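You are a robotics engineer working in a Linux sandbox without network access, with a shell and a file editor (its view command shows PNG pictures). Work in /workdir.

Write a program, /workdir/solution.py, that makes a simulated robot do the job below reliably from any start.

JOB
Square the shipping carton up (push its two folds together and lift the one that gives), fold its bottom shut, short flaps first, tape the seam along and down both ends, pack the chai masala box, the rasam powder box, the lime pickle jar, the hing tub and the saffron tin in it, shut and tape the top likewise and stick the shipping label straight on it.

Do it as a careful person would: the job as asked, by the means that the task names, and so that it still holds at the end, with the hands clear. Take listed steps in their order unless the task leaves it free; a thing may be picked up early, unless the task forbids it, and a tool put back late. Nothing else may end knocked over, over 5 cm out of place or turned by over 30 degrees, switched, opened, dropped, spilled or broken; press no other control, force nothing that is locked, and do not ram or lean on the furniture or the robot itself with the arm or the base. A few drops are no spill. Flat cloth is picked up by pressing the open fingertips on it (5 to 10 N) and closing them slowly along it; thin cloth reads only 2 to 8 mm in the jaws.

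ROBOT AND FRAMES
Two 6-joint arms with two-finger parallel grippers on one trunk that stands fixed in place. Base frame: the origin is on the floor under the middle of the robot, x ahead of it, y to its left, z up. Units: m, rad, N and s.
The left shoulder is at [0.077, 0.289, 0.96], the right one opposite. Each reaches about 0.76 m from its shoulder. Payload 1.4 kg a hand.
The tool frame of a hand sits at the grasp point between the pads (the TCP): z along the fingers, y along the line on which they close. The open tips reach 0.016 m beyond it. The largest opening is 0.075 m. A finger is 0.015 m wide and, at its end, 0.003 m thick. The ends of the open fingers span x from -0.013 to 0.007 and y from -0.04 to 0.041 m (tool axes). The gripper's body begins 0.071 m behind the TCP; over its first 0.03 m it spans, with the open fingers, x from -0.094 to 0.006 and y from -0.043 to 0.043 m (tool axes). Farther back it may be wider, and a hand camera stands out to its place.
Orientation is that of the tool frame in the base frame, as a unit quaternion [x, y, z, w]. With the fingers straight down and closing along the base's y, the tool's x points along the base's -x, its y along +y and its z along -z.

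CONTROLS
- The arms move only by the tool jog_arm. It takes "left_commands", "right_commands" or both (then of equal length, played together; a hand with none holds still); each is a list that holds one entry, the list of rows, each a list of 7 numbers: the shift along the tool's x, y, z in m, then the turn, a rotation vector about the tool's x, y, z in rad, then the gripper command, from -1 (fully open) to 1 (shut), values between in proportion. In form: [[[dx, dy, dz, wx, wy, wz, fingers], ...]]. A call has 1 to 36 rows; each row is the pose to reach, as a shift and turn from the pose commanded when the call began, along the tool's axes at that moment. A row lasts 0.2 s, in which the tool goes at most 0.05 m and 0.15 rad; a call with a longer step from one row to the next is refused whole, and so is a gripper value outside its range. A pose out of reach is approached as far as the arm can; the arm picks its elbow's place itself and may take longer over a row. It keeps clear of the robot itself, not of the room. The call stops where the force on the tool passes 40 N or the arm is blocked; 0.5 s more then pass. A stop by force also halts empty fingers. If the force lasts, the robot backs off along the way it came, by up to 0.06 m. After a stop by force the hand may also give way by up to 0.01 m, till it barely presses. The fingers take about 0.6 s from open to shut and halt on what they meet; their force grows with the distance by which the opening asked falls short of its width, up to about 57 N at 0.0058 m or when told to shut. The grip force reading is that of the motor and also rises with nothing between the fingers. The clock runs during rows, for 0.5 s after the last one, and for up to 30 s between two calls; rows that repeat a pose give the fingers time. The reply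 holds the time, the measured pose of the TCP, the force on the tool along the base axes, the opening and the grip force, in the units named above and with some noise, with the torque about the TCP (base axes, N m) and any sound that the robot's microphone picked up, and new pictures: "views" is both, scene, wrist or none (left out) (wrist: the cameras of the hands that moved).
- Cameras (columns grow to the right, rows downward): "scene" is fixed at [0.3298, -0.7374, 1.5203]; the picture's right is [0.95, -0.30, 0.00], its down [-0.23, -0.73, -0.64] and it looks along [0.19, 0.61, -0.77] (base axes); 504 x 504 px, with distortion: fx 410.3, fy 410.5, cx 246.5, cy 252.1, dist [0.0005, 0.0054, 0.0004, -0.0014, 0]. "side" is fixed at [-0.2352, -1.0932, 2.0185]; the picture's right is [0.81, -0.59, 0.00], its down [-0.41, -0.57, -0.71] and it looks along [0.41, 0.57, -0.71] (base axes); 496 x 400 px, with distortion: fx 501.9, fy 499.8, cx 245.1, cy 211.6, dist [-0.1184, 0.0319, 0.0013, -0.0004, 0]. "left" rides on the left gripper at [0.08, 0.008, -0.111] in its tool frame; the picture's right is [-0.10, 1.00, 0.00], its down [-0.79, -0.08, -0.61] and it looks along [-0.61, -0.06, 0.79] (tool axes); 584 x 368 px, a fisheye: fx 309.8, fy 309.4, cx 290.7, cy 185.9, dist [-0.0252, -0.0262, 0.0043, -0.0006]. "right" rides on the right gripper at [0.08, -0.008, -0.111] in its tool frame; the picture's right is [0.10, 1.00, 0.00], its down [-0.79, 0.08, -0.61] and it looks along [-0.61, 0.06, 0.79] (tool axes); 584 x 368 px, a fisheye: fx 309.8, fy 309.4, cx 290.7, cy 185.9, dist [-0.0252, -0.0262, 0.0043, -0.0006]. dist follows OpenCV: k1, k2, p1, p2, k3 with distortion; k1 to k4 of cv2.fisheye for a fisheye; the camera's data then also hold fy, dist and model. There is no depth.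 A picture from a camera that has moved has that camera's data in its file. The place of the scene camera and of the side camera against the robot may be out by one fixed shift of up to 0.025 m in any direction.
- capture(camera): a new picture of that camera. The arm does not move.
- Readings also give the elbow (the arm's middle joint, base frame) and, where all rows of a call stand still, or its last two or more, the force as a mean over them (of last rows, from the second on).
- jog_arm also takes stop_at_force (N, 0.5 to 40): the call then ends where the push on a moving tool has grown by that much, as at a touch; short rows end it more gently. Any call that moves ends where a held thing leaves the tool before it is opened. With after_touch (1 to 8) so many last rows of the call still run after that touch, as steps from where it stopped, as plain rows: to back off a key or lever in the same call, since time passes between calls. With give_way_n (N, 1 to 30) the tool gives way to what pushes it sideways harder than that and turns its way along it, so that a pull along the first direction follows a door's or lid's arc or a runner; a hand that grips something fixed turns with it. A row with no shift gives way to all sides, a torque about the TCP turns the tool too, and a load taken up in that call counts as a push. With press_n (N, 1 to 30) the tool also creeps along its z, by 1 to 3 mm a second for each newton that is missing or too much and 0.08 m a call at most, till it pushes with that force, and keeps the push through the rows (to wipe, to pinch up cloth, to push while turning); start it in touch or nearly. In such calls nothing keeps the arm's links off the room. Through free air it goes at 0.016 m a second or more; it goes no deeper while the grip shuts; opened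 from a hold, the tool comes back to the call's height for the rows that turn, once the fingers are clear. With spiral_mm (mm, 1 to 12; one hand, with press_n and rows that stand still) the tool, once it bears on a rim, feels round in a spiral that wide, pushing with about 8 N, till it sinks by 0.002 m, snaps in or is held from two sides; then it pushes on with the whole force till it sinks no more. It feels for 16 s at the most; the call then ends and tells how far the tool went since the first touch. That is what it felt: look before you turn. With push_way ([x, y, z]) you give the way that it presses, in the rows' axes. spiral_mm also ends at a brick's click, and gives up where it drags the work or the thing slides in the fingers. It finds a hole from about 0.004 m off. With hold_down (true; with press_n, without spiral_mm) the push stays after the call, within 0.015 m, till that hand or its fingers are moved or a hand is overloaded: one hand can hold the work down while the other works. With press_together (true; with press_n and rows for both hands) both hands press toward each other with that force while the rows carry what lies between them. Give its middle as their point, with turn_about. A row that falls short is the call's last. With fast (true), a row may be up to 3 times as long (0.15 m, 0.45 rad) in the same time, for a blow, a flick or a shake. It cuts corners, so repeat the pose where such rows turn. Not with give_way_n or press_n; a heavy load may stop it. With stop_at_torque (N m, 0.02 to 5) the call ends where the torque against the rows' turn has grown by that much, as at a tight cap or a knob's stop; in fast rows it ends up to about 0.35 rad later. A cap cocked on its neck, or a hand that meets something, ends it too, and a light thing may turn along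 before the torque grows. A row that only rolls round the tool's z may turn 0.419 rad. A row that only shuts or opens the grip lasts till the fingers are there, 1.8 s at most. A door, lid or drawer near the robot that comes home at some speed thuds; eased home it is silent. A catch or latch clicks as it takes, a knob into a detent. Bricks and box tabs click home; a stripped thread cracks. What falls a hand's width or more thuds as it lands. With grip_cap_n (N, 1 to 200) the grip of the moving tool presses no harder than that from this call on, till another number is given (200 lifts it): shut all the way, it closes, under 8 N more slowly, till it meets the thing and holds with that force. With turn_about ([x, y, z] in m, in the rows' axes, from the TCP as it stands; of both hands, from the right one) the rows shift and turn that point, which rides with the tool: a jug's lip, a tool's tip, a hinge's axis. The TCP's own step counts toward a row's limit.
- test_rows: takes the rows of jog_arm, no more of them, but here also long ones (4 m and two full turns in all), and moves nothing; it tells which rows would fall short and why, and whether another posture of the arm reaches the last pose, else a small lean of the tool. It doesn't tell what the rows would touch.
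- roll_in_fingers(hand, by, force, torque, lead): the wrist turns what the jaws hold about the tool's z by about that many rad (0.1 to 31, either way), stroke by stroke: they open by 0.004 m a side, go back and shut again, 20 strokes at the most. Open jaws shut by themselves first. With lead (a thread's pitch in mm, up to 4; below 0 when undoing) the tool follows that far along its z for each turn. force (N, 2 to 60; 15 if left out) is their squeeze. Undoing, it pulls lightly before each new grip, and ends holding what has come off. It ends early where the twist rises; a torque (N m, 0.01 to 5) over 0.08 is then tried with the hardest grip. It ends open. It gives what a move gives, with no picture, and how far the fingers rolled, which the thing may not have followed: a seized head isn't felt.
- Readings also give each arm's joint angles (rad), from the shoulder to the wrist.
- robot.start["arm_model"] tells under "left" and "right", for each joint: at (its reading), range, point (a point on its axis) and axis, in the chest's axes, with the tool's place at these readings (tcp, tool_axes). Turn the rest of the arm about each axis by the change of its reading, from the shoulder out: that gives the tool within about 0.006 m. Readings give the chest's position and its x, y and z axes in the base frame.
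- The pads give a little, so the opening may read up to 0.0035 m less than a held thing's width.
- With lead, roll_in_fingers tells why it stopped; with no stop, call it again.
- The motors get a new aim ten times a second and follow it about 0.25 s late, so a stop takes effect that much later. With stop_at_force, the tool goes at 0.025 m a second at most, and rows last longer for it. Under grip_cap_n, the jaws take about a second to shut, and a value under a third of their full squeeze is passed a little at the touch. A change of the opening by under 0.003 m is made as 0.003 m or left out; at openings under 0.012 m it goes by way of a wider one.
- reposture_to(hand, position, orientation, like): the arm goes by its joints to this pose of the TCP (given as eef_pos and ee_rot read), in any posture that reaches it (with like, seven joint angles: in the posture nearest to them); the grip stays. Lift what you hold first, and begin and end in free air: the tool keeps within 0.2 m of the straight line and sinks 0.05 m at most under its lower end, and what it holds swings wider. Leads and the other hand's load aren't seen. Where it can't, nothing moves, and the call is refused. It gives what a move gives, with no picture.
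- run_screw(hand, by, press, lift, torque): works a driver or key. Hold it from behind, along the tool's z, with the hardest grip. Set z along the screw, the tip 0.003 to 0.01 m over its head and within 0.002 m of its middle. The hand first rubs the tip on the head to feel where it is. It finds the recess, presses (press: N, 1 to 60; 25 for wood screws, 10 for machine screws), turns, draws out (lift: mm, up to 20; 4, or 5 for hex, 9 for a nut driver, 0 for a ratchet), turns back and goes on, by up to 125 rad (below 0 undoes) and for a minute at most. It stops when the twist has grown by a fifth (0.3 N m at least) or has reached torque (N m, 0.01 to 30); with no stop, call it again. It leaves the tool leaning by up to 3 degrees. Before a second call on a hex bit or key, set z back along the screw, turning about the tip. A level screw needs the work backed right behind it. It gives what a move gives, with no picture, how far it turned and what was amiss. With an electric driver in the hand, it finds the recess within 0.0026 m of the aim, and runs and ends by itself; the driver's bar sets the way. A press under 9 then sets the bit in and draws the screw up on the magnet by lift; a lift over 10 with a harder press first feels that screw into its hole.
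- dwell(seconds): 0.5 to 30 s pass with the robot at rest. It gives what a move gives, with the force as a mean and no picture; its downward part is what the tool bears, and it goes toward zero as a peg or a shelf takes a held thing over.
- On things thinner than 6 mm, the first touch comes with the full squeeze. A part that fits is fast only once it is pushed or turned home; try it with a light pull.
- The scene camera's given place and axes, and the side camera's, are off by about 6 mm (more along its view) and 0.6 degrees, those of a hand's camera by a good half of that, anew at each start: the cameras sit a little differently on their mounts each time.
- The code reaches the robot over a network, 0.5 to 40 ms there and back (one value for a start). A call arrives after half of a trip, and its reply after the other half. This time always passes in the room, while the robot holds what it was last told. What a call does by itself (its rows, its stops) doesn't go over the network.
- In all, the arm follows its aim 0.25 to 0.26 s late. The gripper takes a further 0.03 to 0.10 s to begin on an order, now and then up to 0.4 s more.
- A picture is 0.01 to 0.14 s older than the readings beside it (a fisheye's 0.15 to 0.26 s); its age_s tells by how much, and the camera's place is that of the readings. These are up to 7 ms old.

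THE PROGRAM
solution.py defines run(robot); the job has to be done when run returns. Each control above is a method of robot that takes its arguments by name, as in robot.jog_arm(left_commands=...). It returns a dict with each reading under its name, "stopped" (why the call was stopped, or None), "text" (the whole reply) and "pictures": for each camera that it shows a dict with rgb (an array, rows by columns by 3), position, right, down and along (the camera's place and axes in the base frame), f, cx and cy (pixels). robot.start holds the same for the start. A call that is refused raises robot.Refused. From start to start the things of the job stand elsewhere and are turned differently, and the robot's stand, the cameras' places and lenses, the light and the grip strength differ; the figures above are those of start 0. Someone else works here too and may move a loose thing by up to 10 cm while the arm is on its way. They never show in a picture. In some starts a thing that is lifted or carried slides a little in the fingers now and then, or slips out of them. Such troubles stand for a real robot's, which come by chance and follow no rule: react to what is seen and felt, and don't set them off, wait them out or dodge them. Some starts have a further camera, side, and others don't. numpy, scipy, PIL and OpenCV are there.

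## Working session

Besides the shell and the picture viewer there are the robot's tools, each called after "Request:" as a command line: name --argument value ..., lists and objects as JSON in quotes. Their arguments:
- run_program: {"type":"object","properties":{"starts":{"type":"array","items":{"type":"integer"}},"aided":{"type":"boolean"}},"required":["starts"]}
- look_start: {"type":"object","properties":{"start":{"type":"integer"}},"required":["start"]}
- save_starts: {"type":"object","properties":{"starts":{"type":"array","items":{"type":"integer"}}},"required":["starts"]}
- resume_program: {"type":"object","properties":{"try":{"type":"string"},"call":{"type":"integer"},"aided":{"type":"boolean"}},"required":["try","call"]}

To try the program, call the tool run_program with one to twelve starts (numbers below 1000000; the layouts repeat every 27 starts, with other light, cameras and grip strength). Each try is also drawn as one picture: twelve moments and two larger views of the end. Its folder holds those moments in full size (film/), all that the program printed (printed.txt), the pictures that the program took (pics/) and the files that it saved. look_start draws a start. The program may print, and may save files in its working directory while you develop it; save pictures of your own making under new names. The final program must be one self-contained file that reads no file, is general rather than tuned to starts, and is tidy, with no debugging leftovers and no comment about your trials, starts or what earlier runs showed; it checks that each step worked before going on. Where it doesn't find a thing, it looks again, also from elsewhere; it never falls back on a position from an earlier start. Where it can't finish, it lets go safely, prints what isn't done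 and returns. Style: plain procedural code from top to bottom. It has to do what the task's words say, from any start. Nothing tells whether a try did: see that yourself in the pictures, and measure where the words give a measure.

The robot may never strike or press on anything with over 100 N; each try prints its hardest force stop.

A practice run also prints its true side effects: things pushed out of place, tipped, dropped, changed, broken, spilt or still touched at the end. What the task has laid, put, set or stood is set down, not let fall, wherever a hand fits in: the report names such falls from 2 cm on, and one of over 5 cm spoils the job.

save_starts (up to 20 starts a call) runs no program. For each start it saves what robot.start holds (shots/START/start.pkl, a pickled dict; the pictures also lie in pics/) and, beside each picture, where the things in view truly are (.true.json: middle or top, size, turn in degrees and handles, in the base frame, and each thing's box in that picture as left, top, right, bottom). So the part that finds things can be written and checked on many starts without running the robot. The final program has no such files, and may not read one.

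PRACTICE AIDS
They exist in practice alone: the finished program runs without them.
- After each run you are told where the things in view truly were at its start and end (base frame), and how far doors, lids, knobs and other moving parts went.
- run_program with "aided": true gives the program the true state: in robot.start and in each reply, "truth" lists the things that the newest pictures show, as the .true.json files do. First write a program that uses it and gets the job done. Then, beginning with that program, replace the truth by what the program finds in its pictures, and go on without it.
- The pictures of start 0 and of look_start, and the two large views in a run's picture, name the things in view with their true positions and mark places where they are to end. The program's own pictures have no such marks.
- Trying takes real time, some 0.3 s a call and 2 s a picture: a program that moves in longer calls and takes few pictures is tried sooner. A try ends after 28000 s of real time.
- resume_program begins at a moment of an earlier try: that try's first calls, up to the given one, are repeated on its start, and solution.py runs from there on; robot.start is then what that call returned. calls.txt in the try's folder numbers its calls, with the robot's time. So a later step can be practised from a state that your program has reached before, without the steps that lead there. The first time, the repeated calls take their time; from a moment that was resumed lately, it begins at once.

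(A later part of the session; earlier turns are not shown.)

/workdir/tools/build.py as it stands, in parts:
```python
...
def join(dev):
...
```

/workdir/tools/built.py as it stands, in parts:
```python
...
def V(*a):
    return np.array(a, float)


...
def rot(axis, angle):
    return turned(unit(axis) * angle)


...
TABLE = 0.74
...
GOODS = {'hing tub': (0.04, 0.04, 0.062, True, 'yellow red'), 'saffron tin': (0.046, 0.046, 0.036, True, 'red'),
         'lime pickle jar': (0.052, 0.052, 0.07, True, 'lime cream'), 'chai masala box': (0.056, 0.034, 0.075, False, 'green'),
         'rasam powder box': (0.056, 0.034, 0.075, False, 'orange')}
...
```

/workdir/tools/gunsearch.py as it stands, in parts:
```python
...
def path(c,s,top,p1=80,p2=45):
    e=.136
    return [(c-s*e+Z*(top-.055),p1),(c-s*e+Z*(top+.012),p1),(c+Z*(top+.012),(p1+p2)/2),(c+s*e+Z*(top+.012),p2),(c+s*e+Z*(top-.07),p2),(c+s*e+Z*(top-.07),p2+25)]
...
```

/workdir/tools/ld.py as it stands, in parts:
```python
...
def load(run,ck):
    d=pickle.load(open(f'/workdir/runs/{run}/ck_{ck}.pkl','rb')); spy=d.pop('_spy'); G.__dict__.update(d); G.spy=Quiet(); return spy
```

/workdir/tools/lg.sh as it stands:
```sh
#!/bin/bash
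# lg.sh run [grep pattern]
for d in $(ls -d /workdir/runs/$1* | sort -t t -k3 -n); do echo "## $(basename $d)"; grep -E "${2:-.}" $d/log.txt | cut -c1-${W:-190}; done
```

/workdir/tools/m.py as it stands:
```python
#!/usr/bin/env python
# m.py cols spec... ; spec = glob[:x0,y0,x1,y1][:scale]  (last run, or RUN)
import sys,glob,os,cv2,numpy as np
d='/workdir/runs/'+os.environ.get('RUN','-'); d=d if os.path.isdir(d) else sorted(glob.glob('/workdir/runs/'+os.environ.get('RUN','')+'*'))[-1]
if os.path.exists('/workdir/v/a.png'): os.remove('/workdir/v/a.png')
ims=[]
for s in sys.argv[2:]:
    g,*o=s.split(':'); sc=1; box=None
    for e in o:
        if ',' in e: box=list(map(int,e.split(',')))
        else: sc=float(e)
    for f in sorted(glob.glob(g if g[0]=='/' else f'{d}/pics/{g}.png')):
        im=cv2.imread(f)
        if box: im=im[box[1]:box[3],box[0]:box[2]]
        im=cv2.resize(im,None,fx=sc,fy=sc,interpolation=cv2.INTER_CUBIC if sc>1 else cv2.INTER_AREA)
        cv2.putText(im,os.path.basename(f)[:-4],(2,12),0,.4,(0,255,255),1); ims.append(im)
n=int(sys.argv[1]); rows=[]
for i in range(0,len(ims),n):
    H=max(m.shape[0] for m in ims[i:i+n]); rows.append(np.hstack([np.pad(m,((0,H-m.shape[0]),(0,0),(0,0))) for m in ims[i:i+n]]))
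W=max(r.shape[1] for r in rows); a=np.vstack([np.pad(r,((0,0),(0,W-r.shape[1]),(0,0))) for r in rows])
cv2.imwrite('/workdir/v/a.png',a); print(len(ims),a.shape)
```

View /workdir/v/a.png

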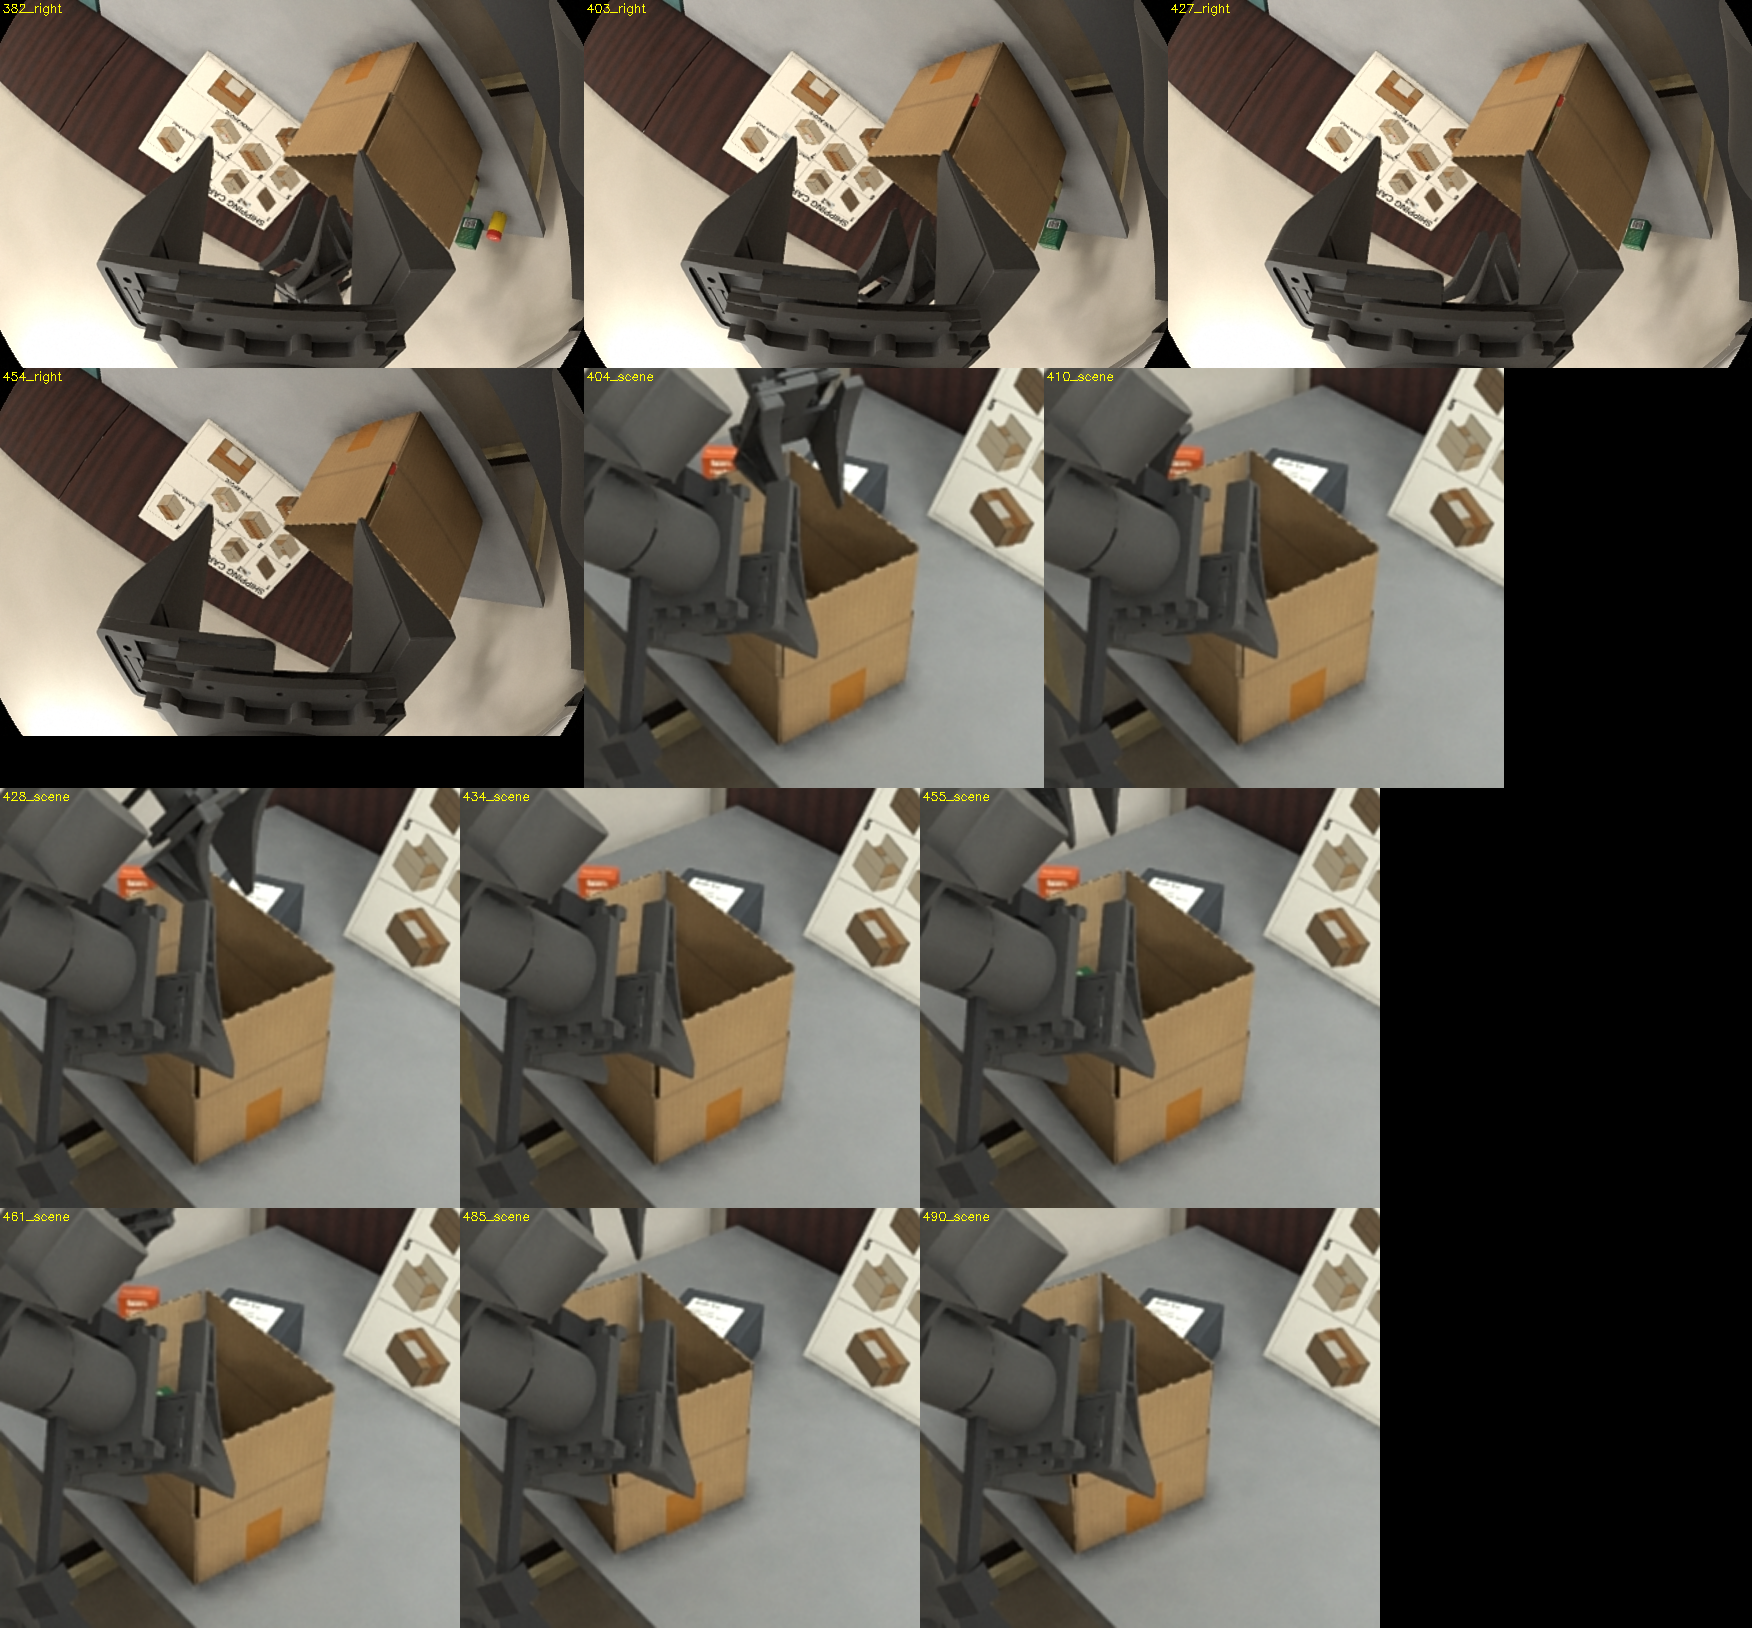

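```bash
cd /workdir; cat tools/ld.py; cat src/harness.py; sed -n 135,176p runs/103_start7/log.txt | cut -c1-220
```

```text
import sys,pickle,glob
sys.path.insert(0,'/workdir/tools')
import built
from built import *
class Quiet:
    def __getattr__(s,n): return lambda *a,**k: None
def load(run,ck):
    d=pickle.load(open(f'/workdir/runs/{run}/ck_{ck}.pkl','rb')); spy=d.pop('_spy'); G.__dict__.update(d); G.spy=Quiet(); return spy
import pickle, glob, time, os, traceback
def wrap(a,per=360): return (a+per/2)%per-per/2
class Spy:
    """Development harness: wraps the robot, logs to log.txt, keeps the truth apart from the program."""
    def __init__(s,robot,n=0):
        s.robot,s.n,s.T,s.seen,s.t,s.watch,s.fr,s.last=robot,n,{},{},0,False,None,''; s.loud=s.pics=False; s.Refused=robot.Refused; s.f=open('log.txt','a'); s.start=s.take(robot.start); s.k=n
    def take(s,r):
        r=dict(r); t=r.pop('truth',None) or []
        for x in (t.get('things',t) if isinstance(t,dict) else t): s.T[x['name']]=x; s.seen[x['name']]=s.n
        s.t=r.get('t',s.t); return r
    def say(s,*a):
        s.f.write(f'[{s.n} {s.t:.0f}s] '+' '.join(f'{x:.4g}' if isinstance(x,float) else str(x) for x in a)+'\n'); s.f.flush()
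    def __getattr__(s,name):
        fn=getattr(s.robot,name)
        def call(**kw):
            if s.pics and name=='jog_arm' and 'views' not in kw: kw['views']='scene'
            r=fn(**kw); s.n+=1
            r=s.take(r)
            known=('stops so far','t:','left_','right_','chest','left joints','right joints')
            extra=[l for l in r['text'].split('\n') if l.strip() and not l.startswith(known)] if name!='capture' else []
            if extra or r.get('stopped'): s.say('   >>',' | '.join(extra)[:130],*((r['left_force'],r['right_force']) if r.get('stopped') else ()))
            if s.watch and name=='jog_arm':
                st=s.state()
                if st!=s.last or s.loud: s.say('     ~',st,*((r['left_force'],r['right_force']) if s.loud else ()))
                s.last=st
            return r
        return call
    def fresh(s,n,age=6): return s.T.get(n) if s.n-s.seen.get(n,-99)<=age else None
    def state(s,age=0):
        C='shipping carton'; out=[f"{n[16:].replace(' flap','').replace(' bottom','B').replace(' top','T').replace(' wall','W')}={t['now']:.0f}" for n,t in sorted(s.T.items()) if 'now' in t and s.fresh(n,age) and ('wall' in n and 'left' in n and abs(t['now']-90)>2.5 or 'flap' in n and abs(t['now'])>2.5 and abs(t['now']-90)>.6)]
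        t=s.fresh(C,age)
        return ' '.join(out)+(f" {t['centre']} yaw {t['yaw']:.0f}"+(f" tilt {t['tilt']}" if t['tilt']!=90 else '') if t else '')
    def true_flat(s):
        b,l=s.T['shipping carton back wall'],s.T['shipping carton left wall']
        u=unit((V(*l['centre'])-V(*b['centre']))*V(1,1,0)); c=V(*b['centre'])+u*0.085
        return V(c[0],c[1],math.atan2(u[1],u[0])-math.pi/2)
    def framed(s,flat):
        try: s.fr=(s.true_flat(),V(*flat)); s.say('frame off',((s.fr[1]-s.fr[0])[:2]*1e3).round(),round(wrap(math.degrees(s.fr[1][2]-s.fr[0][2])),1))
        except KeyError: s.fr=(np.zeros(3),np.zeros(3))
    def to(s,p,yaw=0):
        tf,fl=s.fr; d=deg(wrap(math.degrees(fl[2]-tf[2])))
        return V(*(fl[:2]+(rot(Z,d)@V(p[0]-tf[0],p[1]-tf[1],0))[:2]),p[2] if len(p)>2 else 0),yaw+math.degrees(d)
    def thing(s,name):
        t=s.fresh({'gun':'red tape gun','label':'shipping label'}.get(name,name),12)
        if not t: return
        p,y=s.to(t['centre'],t['yaw']); x=G.at[name]
        s.say('     err',name,((x[:2]-p[:2])*1e3).round(),'' if name in GOODS and GOODS[name][3] else round(wrap(math.degrees(x[2])-y-(90 if name=='label' else 0),360 if name in('gun','label') else 180)),'tilt',t['tilt'])
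    def keep(s,kind,cams,**d):
        pickle.dump(dict(d,cams=[slim(c) for c in cams],cast=G.cast,level=G.level,T={k:v for k,v in s.T.items() if s.fresh(k)},fr=s.fr),open(f'd_{kind}_{s.n:03d}.pkl','wb'))
    def true_box(s):
        w={k:s.fresh('shipping carton'+k) for k in (' left wall',' right wall','',' back wall')}; P={k:s.to(t['centre'])[0] for k,t in w.items() if t}
        c=(P[' left wall']+P[' right wall'])/2 if ' left wall' in P and ' right wall' in P else (P['']+P[' back wall'])/2 if '' in P and ' back wall' in P else None
        t=w[''] or w[' back wall']
        return c,(wrap(s.to(t['centre'],t['yaw'])[1]+90,180) if t else None)
    def box(s,cams,best,free):
        n=best[0]; c,psi=s.true_box() if s.T else (None,None)
        s.say('   box',n['c'][:2].round(3),round(math.degrees(n['psi'])),*(f"{k}={math.degrees(n[k]) if k=='skew' else n[k]:.0f}" for k in free),f'{best[1]:.2f}/{best[2]:.2f}',
              'err',c is not None and ((n['c']-c)[:2]*1e3).round(),psi is not None and round(math.degrees(n['psi'])-psi),'|',s.state(6).split(' [')[0])
        s.keep('box',cams,best=best,free=free)
    def lying(s,cams,x,pure,cover):
        c,_=s.true_box() if s.T else (None,None)
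        s.say('   lying',x[:2].round(3),np.degrees(x[2:]).round(),f'{pure:.2f}/{cover:.2f}','err',c is not None and ((x[:2]-c[:2])*1e3).round(),'|',s.state(6)); s.keep('lying',cams,x=x)
    def flat(s,cams,x,pure,cover):
        try: t=s.true_flat(); p,y=s.to(t,math.degrees(t[2])); e=(((x-p)[:2]*1e3).round(),round(wrap(math.degrees(x[2])-y)))
        except KeyError: e=''
        s.say('   flat',x[:2].round(3),round(math.degrees(x[2])),f'{pure:.2f}/{cover:.2f}','err',*e)
    def label(s):
        t=s.fresh('shipping label'); c,psi=s.true_box() if s.T else (None,None)
        if t and c is not None:
            p,y=s.to(t['centre'],t['yaw']); s.say('     label vuz',((p-c)@rot(Z,deg(psi))*1e3).round(),'turn',round(wrap(y-psi,90),1),'tilt',t['tilt'])
    def gun(s,tag):
        if not s.T: return
        if not s.fresh('red tape gun',0): snap('scene')
        t=s.fresh('red tape gun',0)
        if not t: return
        p,R=pose('right'); Rg=R@G.grasp[1].T; o=p-Rg@G.grasp[0]; A=rot(Z,G.box.psi)
        s.say('     gun',tag,'true-model vuz',(A.T@(s.to(t['centre'])[0]-o)*1e3).round(),'tilt',t['tilt'],round(math.degrees(math.acos(Rg[2,2]))),'roller',(A.T@(fingertip('right')-G.box.c)*1e3).round())
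def slim(cam): return {k:v for k,v in cam.items() if k in('p','R','f','c','k','fish','rgb','name','arms')}
def ckpt(name):
    d={k:v for k,v in G.__dict__.items() if k not in('robot','say','spy')}; d['_spy']={k:getattr(G.spy,k) for k in ('n','T','seen','fr')}
    pickle.dump(d,open(f'ck_{name}.pkl','wb')); log('== ckpt',name,'call',G.spy.n,time.strftime('%H:%M:%S'),f'cpu {time.process_time():.0f}')
def devrun(robot,last=99,src=None,first=0,watch=(),pics=(),loud=False,ck=None,exp=None):
    spy=Spy(robot); spy.loud=loud
    if src:
        d=pickle.load(open(glob.glob(f'/workdir/runs/{src}/ck_{ck or first}.pkl')[0],'rb')); spy.__dict__.update(d.pop('_spy')); G.__dict__.update(d); G.robot=spy
    else: begin(spy)
    G.say,G.spy=spy.say,spy
    try:
        if exp: spy.watch=bool(watch); exp()
        for i,(name,step) in enumerate(STEPS):
            if first<=i<=last:
                log('==',i,name); spy.watch=i in watch; spy.pics=i in pics; step(); ckpt(i+1)
    except Trouble as e: log('TROUBLE',e)
    except Exception: log('CRASH',traceback.format_exc())
def state(tag,box=None):
    box=box or (G.box.c,G.box.psi); A=rot(Z,box[1]); c,psi=G.spy.true_box()
    log('  ',tag,*(f"{h[0]} at {((fingertip(h)-box[0])@A*1e3).round()} F {(V(*G.r[h+'_force'])@A).round()}" for h in HANDS),'box',c is not None and ((c-box[0])@A*1e3)[:2].round(),psi is not None and round(psi-math.degrees(box[1]),1),G.spy.T['shipping carton']['tilt'])
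[314 574s] == ckpt 6 call 314 18:34:35 cpu 20
[314 574s] == 6 packing
[314 574s]    slot saffron tin 0.002 -89 [  0.01  -75.     49.      0.046]
[319 579s]    found saffron tin [0.4131 0.2109 0.    ] 1 0.86
[327 591s]    found saffron tin [0.4076 0.1724 0.    ] 1 0.79
[327 591s]    slot saffron tin 0.002 -89 [  0.01  -75.     49.      0.046]
[331 594s]    found saffron tin [0.4271 0.202  0.    ] 0.99 0.75
[336 601s]    gripped saffron tin 0.0449 0.046
[344 616s]    put saffron tin 0.0447 [ 1. -2.  3.]
[349 620s]    box [ 0.42 -0.12] -4 0.99/0.98 err [-3. -1.] 1 | 
[349 620s]    slot hing tub 0.003 -99 [  0.025 -15.     49.      0.04 ]
[354 627s]    found hing tub [0.3987 0.2478 0.    ] 0.99 0.84
[354 627s]      err hing tub [ 4. -3.]  tilt 0
[359 633s]    gripped hing tub 0.0391 0.04
[365 647s]    put hing tub 0.0391 [-1. -2.  1.]
[370 651s]    box [ 0.418 -0.12 ] -5 1.00/0.98 err [-3. -0.] 1 | 
[370 651s]    slot lime pickle jar 0.003 -75 [  0.024 -90.     30.      0.052]
[376 657s]    found lime pickle jar [0.4196 0.0879 0.    ] 0.99 0.71
[376 657s]      err lime pickle jar [ 2. -1.]  tilt 0
[381 664s]    gripped lime pickle jar 0.0512 0.052
[389 679s]    put lime pickle jar 0.051 [ 1. -2.  6.]
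[394 684s]    box [ 0.419 -0.119] -5 1.00/0.98 err [-3.  0.] 1 | 
[394 684s]    slot chai masala box 0.003 -95 [ 0.025  0.    18.     0.034]
[400 690s]    found chai masala box [ 0.4915  0.3011 -0.0539] 0.95 0.77
[400 690s]      err chai masala box [-4. -2.] -2 tilt 0
[404 695s]    gripped chai masala box 0.033 0.034
[410 708s]    put chai masala box 0.033 [ 7. -3. 30.]
[412 711s]    put chai masala box 0.033 [ 3. -2. 18.]
[414 715s]    put chai masala box 0.033 [ 5. -5. 29.]
[416 718s]    put chai masala box 0.033 [-2. -0.  0.]
[421 722s]    box [ 0.419 -0.12 ] -6 0.99/0.98 err [-3. -1.] 0 | 
[421 722s]    slot rasam powder box -0 -101 [  0.024 -46.986  18.      0.034]
[427 728s]    found rasam powder box [ 0.5718  0.2035 -0.8074] 0.97 0.85
[427 728s]      err rasam powder box [ 6. -4.] -2 tilt 0
[432 734s]    gripped rasam powder box 0.033 0.034
[438 747s]    put rasam powder box 0.0332 [  6. -41.  64.]
[440 750s]    put rasam powder box 0.0334 [  7. -42.  57.]
[442 753s]    put rasam powder box 0.033 [  6. -28.  24.]
[446 759s]    put rasam powder box 0.033 [3. 0. 7.]
[451 763s]    box [ 0.417 -0.062] -8 1.00/0.99 err [-4. -1.] 0 | 
[451 763s] == ckpt 7 call 451 18:37:45 cpu 25
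[451 763s] == 7 folding its top shut
```

```bash
cd /workdir; cat > tools/goods.py <<'E'
import sys,glob,pickle,math,numpy as np
sys.path.insert(0,'/workdir/tools')
from built import *
for d in sorted(glob.glob(f'/workdir/runs/{sys.argv[1]}*')):
    print('##',d[-12:])
    fs=[f for f in sorted(glob.glob(d+'/ck_*.pkl')) if f.endswith(('_7.pkl','_8.pkl','_11.pkl'))][:2] if len(sys.argv)<3 else sorted(glob.glob(d+'/d_box_*.pkl'))
    for f in fs:
        k=pickle.load(open(f,'rb')); T=k['_spy']['T'] if '_spy' in k else k['T']
        w=[T.get('shipping carton'+s) for s in (' left wall',' right wall','',' back wall')]
        if not all(w): continue
        c=(V(*w[0]['centre'])+V(*w[1]['centre']))/2; a=V(*w[0]['centre'])-V(*w[1]['centre']); psi=math.atan2(a[1],a[0])-math.pi/2; psi=(psi+math.pi/2)%math.pi-math.pi/2
        out=[]
        for n in GOODS:
            t=T.get(n)
            if t:
                p=(V(*t['centre'])-V(*c[:2],TABLE))@rot(Z,psi)
                if abs(p[0])<.09 and abs(p[1])<.125: out.append(f"{n[:5]} {(p*1e3).round().astype(int).tolist()} t{t['tilt']} y{(t['yaw']-math.degrees(psi)+90)%180-90:.0f}")
        if out: print(f[-11:-4],' | '.join(out))
E
python3 tools/build.py; python3 tools/goods.py 103 all | head -70; grep -n "GOODS = " -A8 src/things.py
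```

```text
## /103_start11
box_318 saffr [24, -96, 25] t0 y85
box_338 hing  [-33, -87, 38] t0 y-52
box_361 hing  [-33, -87, 38] t0 y-52 | lime  [-3, -28, 41] t7 y16
box_383 hing  [-33, -87, 38] t0 y-52 | lime  [-3, -28, 41] t7 y16 | chai  [21, 79, 45] t0 y-86
box_406 hing  [-32, -86, 38] t0 y-52 | lime  [-2, -28, 41] t7 y16 | chai  [22, 79, 45] t0 y-86 | rasam [-38, 87, 45] t0 y90
box_411 hing  [-32, -86, 38] t0 y-52 | lime  [-2, -28, 41] t7 y16 | chai  [22, 79, 45] t0 y-86 | rasam [-38, 87, 45] t0 y90
box_420 hing  [-32, -86, 38] t0 y-52 | lime  [-2, -28, 41] t7 y16 | chai  [22, 79, 45] t0 y-86 | rasam [-38, 87, 45] t0 y90
box_428 hing  [-34, -86, 38] t0 y-52 | lime  [-3, -28, 41] t7 y16 | chai  [22, 79, 45] t0 y-86 | rasam [-39, 88, 45] t0 y90
box_438 lime  [-3, -27, 41] t7 y16 | chai  [21, 79, 45] t0 y-86 | rasam [-38, 87, 45] t0 y90
box_449 lime  [-3, -27, 41] t7 y16 | chai  [22, 79, 45] t0 y-86 | rasam [-37, 87, 45] t0 y90
## /103_start19
box_327 saffr [31, -97, 25] t0 y39
box_351 hing  [-28, -91, 38] t0 y-24
box_373 hing  [-29, -92, 38] t0 y-24 | lime  [-5, -24, 41] t6 y-54
box_396 hing  [-29, -92, 38] t0 y-24 | lime  [-5, -24, 41] t6 y-54 | chai  [17, 89, 45] t0 y-85
box_418 hing  [-29, -92, 38] t0 y-24 | lime  [-5, -24, 41] t6 y-54 | chai  [17, 89, 45] t0 y-85 | rasam [-35, 84, 45] t0 y89
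box_423 hing  [-29, -92, 38] t0 y-24 | lime  [-5, -24, 41] t6 y-54 | chai  [17, 89, 45] t0 y-85 | rasam [-35, 84, 45] t0 y89
box_434 hing  [-28, -92, 38] t0 y-24 | lime  [-5, -25, 41] t6 y-54 | chai  [17, 88, 45] t0 y-85 | rasam [-35, 84, 45] t0 y89
box_442 hing  [-29, -91, 38] t0 y-25 | lime  [-4, -24, 41] t6 y-55 | chai  [17, 88, 45] t0 y-85 | rasam [-34, 84, 45] t0 y89
box_453 lime  [-4, -24, 41] t6 y-55 | chai  [17, 89, 45] t0 y-85 | rasam [-34, 85, 45] t0 y89
box_464 lime  [-5, -24, 41] t6 y-55 | chai  [17, 89, 45] t0 y-85 | rasam [-34, 84, 45] t0 y89
## /103_start23
box_396 hing  [-29, -90, 38] t0 y-10 | lime  [-7, -23, 41] t6 y-15
box_420 hing  [-29, -90, 38] t0 y-10 | lime  [-7, -23, 41] t6 y-15 | chai  [21, 81, 45] t0 y-85
box_443 hing  [-29, -90, 38] t0 y-10 | lime  [-7, -23, 41] t6 y-14 | chai  [21, 81, 45] t0 y-85 | rasam [-34, 84, 45] t0 y-74
box_448 hing  [-29, -90, 38] t0 y-10 | lime  [-7, -23, 41] t6 y-14 | chai  [21, 81, 45] t0 y-85 | rasam [-34, 84, 45] t0 y-74
box_459 hing  [-29, -90, 38] t0 y-10 | lime  [-7, -23, 41] t6 y-15 | chai  [21, 81, 45] t0 y-85 | rasam [-34, 84, 45] t0 y-74
box_467 hing  [-28, -91, 38] t0 y-10 | lime  [-6, -23, 41] t6 y-14 | chai  [22, 81, 45] t0 y-84
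box_478 lime  [-6, -23, 41] t6 y-14 | chai  [22, 81, 45] t0 y-84 | rasam [-34, 84, 45] t0 y-73
box_489 lime  [-7, -23, 41] t6 y-14 | rasam [-34, 84, 45] t0 y-73
## s/103_start7
box_349 saffr [28, -90, 25] t0 y-78
box_370 hing  [-34, -95, 38] t0 y-62
box_394 hing  [-34, -95, 38] t0 y-62 | lime  [-6, -23, 41] t6 y48
box_421 hing  [-34, -95, 38] t0 y-62 | lime  [-6, -23, 41] t6 y48 | chai  [5, 80, 45] t0 y-88
box_451 hing  [-33, -95, 38] t0 y-62 | lime  [-6, -24, 41] t6 y47 | chai  [3, 89, 45] t0 y78 | rasam [-35, 38, 35] t90 y89
box_456 lime  [-6, -24, 41] t6 y47 | chai  [3, 89, 45] t0 y78 | rasam [-35, 38, 35] t90 y89
box_467 lime  [-6, -24, 41] t6 y47 | chai  [3, 89, 45] t0 y78 | rasam [-35, 38, 35] t90 y-90
box_475 lime  [-7, -23, 41] t6 y47 | chai  [5, 89, 45] t0 y79 | rasam [-34, 39, 35] t90 y89
box_486 lime  [-6, -24, 41] t6 y47 | chai  [4, 88, 45] t0 y79 | rasam [-35, 37, 35] t90 y-86
box_497 lime  [-7, -23, 41] t6 y47 | chai  [4, 89, 45] t0 y79 | rasam [-35, 38, 35] t90 y-89
box_519 rasam [-34, 39, 35] t90 y-88
8:GOODS = {'hing tub': (0.04, 0.04, 0.062, True, 'yellow red'), 'saffron tin': (0.046, 0.046, 0.036, True, 'red'),
9-         'lime pickle jar': (0.052, 0.052, 0.07, True, 'lime cream'), 'chai masala box': (0.056, 0.034, 0.075, False, 'green'),
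10-         'rasam powder box': (0.056, 0.034, 0.075, False, 'orange')}
11-
12-
13-def colours(cam):
14-    """A picture's pixels by colour."""
15-    if 'colours' not in cam:
16-        brown(cam)
```

```bash
cd /workdir; sed -n '/ packing/,/folding its top/p' runs/103_start23/log.txt | grep -E 'put|slot|box \[' | cut -c1-150; RUN=103_start7 tools/m.py 3 '/workdir/runs/103_start7/film/0[3-9]_*.png' '/workdir/runs/103_start7/film/1[0-1]_*.png'; head -c 600 runs/103_start7/calls.txt
```

```text
[313 554s]    slot saffron tin 0.002 -88 [  0.005 -45.     49.      0.046]
[326 570s]    slot saffron tin 0.002 -88 [ 0.009 75.    49.     0.046]
[346 606s]    put saffron tin 0.045 [-2. -1.  1.]
[351 610s]    box [ 0.426 -0.12 ] -3 1.00/0.93 err [-2.  0.] 0 | 
[351 610s]    slot hing tub 0.003 -98 [  0.024 -60.     49.      0.04 ]
[367 637s]    put hing tub 0.0389 [ 2. -3.  1.]
[372 641s]    box [ 0.425 -0.121] -2 1.00/0.92 err [-3. -1.] 1 | 
[372 641s]    slot lime pickle jar 0.003 -72 [  0.024 -30.     26.      0.052]
[391 671s]    put lime pickle jar 0.0514 [-3.  2. -3.]
[396 676s]    box [ 0.425 -0.12 ] -2 1.00/0.93 err [-3. -0.] 1 | 
[396 676s]    slot chai masala box 0.006 -87 [ 0.025 -7.138 13.     0.034]
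[402 682s]    found chai masala box [ 0.4453  0.2477 -0.1606] 0.99 0.83
[402 682s]      err chai masala box [-2. -0.] 0 tilt 0
[415 704s]    put chai masala box 0.0331 [ 2. -1. -1.]
[420 708s]    box [ 0.426 -0.12 ] -2 1.00/0.95 err [-2. -0.] 1 | 
[420 708s]    slot rasam powder box 0.006 -77 [ 0.023 63.733  8.     0.034]
[425 715s]    found rasam powder box [0.4206 0.1477 1.0861] 1 0.91
[425 715s]      err rasam powder box [ 1. -0.] 1 tilt 0
[438 738s]    put rasam powder box 0.0331 [-0.  1.  1.]
[443 742s]    box [ 0.426 -0.121] -3 1.00/0.97 err [-2. -1.] 0 | 
9 (1200, 1920, 3)
1 0.1 s capture
2 1.2 s reposture_to
3 1.9 s reposture_to
4 4.6 s jog_arm
5 8.2 s jog_arm
6 13.4 s jog_arm
7 17.2 s jog_arm
8 20.3 s jog_arm
9 22.9 s jog_arm
10 27.9 s jog_arm
11 32.7 s jog_arm
12 35.3 s jog_arm
13 37.9 s jog_arm
14 38.0 s capture
15 40.6 s capture
16 40.7 s capture
17 44.5 s jog_arm
18 44.6 s capture
19 44.6 s capture
20 48.4 s jog_arm
21 48.4 s capture
22 48.5 s capture
23 52.9 s jog_arm
24 52.9 s capture
25 52.9 s capture
26 53.0 s capture
27 53.0 s capture
28 58.9 s jog_arm
29 59.8 s jog_arm
30 61.0 s jog_arm
31 61.0 s capture
32 61.0 s capture
33 61.1 s capture
34 62.9 s 
```

View /workdir/v/a.png

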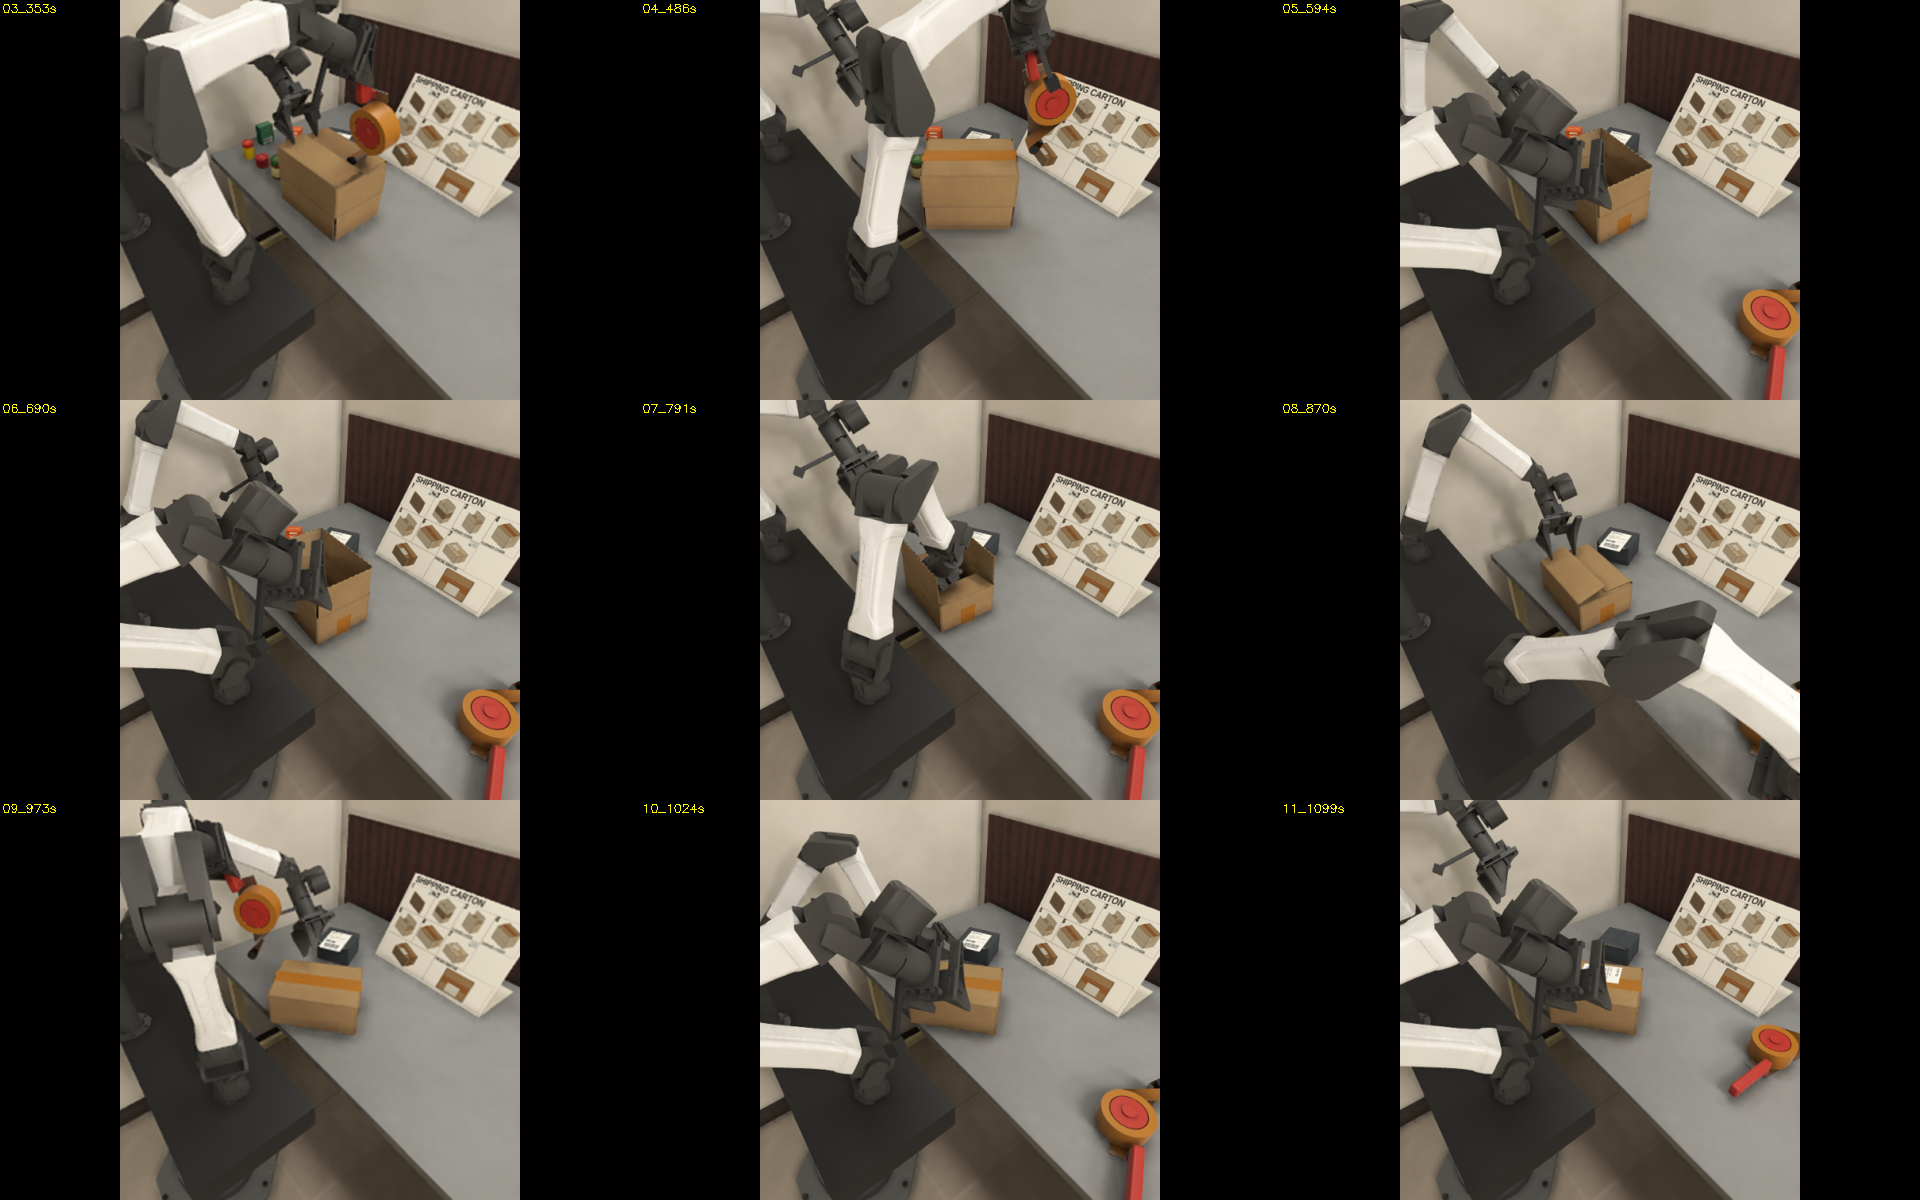

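```bash
cd /workdir; W=130 tools/lg.sh 101 ' put (chai|rasam|lime)|slot (chai|rasam|lime)' | grep -v '^\[[0-9]\{2\} '; python3 tools/goods.py 101 all | awk '/##/{print l; print; next}{l=$0}END{print l}' ; cat src/geo.py | sed -n 1,108p
```

```text
## 101_start0
[143 209s]    put rasam powder box 0.0332 [-4. -1.  1.]
## 101_start1
[105 152s]    put chai masala box 0.033 [ 2. -2.  1.]
[529 896s]    slot lime pickle jar 0.001 -71 [ 0.024 30.    34.     0.052]
[548 926s]    put lime pickle jar 0.0515 [-1.  0. -2.]
[553 931s]    slot chai masala box 0.003 -91 [  0.023 -10.626  18.      0.034]
[571 958s]    put chai masala box 0.033 [ 1. -3.  8.]
[576 962s]    slot rasam powder box 0.005 -91 [ 0.025 -1.84  13.     0.034]
[591 987s]    put rasam powder box 0.033 [-1. -0.  4.]
## 101_start3
## 101_start19
[347 609s]    slot lime pickle jar 0.001 -73 [ 0.025  0.    34.     0.052]
[364 637s]    put lime pickle jar 0.0515 [-1. -1.  1.]
[369 642s]    slot chai masala box 0.003 -83 [  0.024 306.705  18.      0.034]
[386 666s]    put chai masala box 0.033 [3. 1. 6.]
[391 670s]    slot rasam powder box 0.005 -94 [  0.021 291.971  13.      0.034]
[409 694s]    put rasam powder box 0.033 [-2. -1.  0.]

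## s/101_start0

## s/101_start1
box_706 lime  [-6, -26, 41] t6 y-51
## /101_start19
box_459 lime  [-6, -25, 41] t6 y-55 | chai  [24, 72, 45] t0 y-79 | rasam [-38, 75, 45] t0 y-89
## s/101_start3
box_459 lime  [-6, -25, 41] t6 y-55 | chai  [24, 72, 45] t0 y-79 | rasam [-38, 75, 45] t0 y-89
import math
import numpy as np
import cv2
from scipy.spatial.transform import Rotation as Rot

np.set_printoptions(precision=4, suppress=True, linewidth=160)  # dev
X, Y, Z = np.eye(3)
deg = math.radians


def V(*a):
    return np.array(a, float)


def unit(v):
    v = np.asarray(v, float)
    return v / np.linalg.norm(v)


def turned(v):
    return cv2.Rodrigues(np.asarray(v, float))[0]


def rot(axis, angle):
    return turned(unit(axis) * angle)


def rotvec(R):
    return Rot.from_matrix(R).as_rotvec()


def frame(z, y=None, x=None):
    z = unit(z)
    if y is None:
        y = np.cross(z, x)
    y = unit(y - z * (z @ y))
    return np.column_stack([np.cross(y, z), y, z])


DOWN = frame(-Z, Y)
LIM = np.array([[-2.583, 3.019], [-1.535, 2.059], [0.035, 3.054], [-1.535, 1.535], [0.035, 3.106], [-2.059, 2.059]])


def ik(hand, p, R):
    s = 1.0 if hand == 'right' else -1.0
    w = p + R @ V(-0.044, 0, -0.1663) - V(0.06, -0.3 * s, 0.96)
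    a = math.atan2(w[1], w[0])
    L = rot(Z, -a) @ R
    yaw = math.asin(max(-1, min(1, L[1, 2])))
    pitch = math.atan2(-L[2, 2], L[0, 2])
    if pitch < -math.pi / 2:
        pitch += 2 * math.pi
    M = (rot(Y, pitch) @ rot(Z, yaw)).T @ L
    roll = math.atan2(M[2, 1], M[1, 1])
    r = math.hypot(w[0], w[1]) - 0.02 - 0.074 * math.cos(pitch)
    h = w[2] + 0.074 * math.sin(pitch)
    l1, l2, d = 0.264, 0.25224, math.hypot(r, h)
    c = (d * d - l1 * l1 - l2 * l2) / (2 * l1 * l2)
    e = math.acos(max(-1, min(1, c)))
    q2 = math.atan2(r, h) - math.atan2(l2 * math.sin(e), l1 + l2 * math.cos(e))
    q3 = e + 0.24017
    q4 = pitch - q2 - (q3 - math.pi / 2)
    q = V(s * a, q2, q3, q4, math.pi / 2 - s * yaw, s * roll)
    margin = min((q - LIM[:, 0]).min(), (LIM[:, 1] - q).min(), e if c < 1 else (l1 + l2 - d) * 10)
    return q, margin


def fk(hand, q, jac=False):
    s = 1.0 if hand == 'right' else -1.0
    p, R = V(0.06, -0.3 * s, 0.96), np.eye(3)
    pts, axes = [], []
    for off, ax, a in ((V(0, 0, 0), s * Z, q[0]), (V(0.02, 0, 0), Y, q[1]), (V(0, 0, 0.264), Y, q[2] - math.pi / 2),
                       (V(0.245, 0, 0.06), Y, q[3]), (V(0.074, 0, 0), -s * Z, q[4] - math.pi / 2), (V(0, 0, 0), s * X, q[5])):
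        p = p + R @ off
        pts.append(p)
        axes.append(R @ ax)
        R = R @ rot(ax, a)
    p, R = p + R @ V(0.1663, 0, -0.044), R @ np.column_stack([-Z, Y, X])
    if jac:
        return p, R, np.hstack([np.cross(axes, p - np.array(pts)), axes]).T, pts
    return p, R




def cam_of(pic):
    """Camera record: place, axes (columns right, down, along) and lens."""
    A = np.column_stack([pic['right'], pic['down'], pic['along']]).astype(float)
    u, _, vt = np.linalg.svd(A)
    return dict(p=np.array(pic['position'], float), R=u @ vt, f=V(pic['f'], pic.get('fy', pic['f'])), c=V(pic['cx'], pic['cy']),
                k=np.array(pic.get('dist', [0] * 5), float), fish=pic.get('model') == 'fisheye', rgb=pic.get('rgb'))


def project(cam, P):
    Q = (np.asarray(P, float) - cam['p']) @ cam['R']
    k = cam['k']
    if cam['fish']:
        r = np.hypot(Q[..., 0], Q[..., 1]) + 1e-12
        t = np.arctan2(r, Q[..., 2])
        u = np.minimum(t, 1.45) ** 2
        xy = Q[..., :2] * (t * (1 + u * (k[0] + u * (k[1] + u * (k[2] + u * k[3])))) / r)[..., None]
    else:
        w = np.maximum(Q[..., 2], 1e-3)
        x, y = Q[..., 0] / w, Q[..., 1] / w
        u = np.minimum(x * x + y * y, 1.5)
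        g = 1 + u * (k[0] + u * (k[1] + u * k[4]))
        xy = np.stack([x * g + 2 * k[2] * x * y + k[3] * (u + 2 * x * x), y * g + k[2] * (u + 2 * y * y) + 2 * k[3] * x * y], -1)
    return xy * cam['f'] + cam['c']
```

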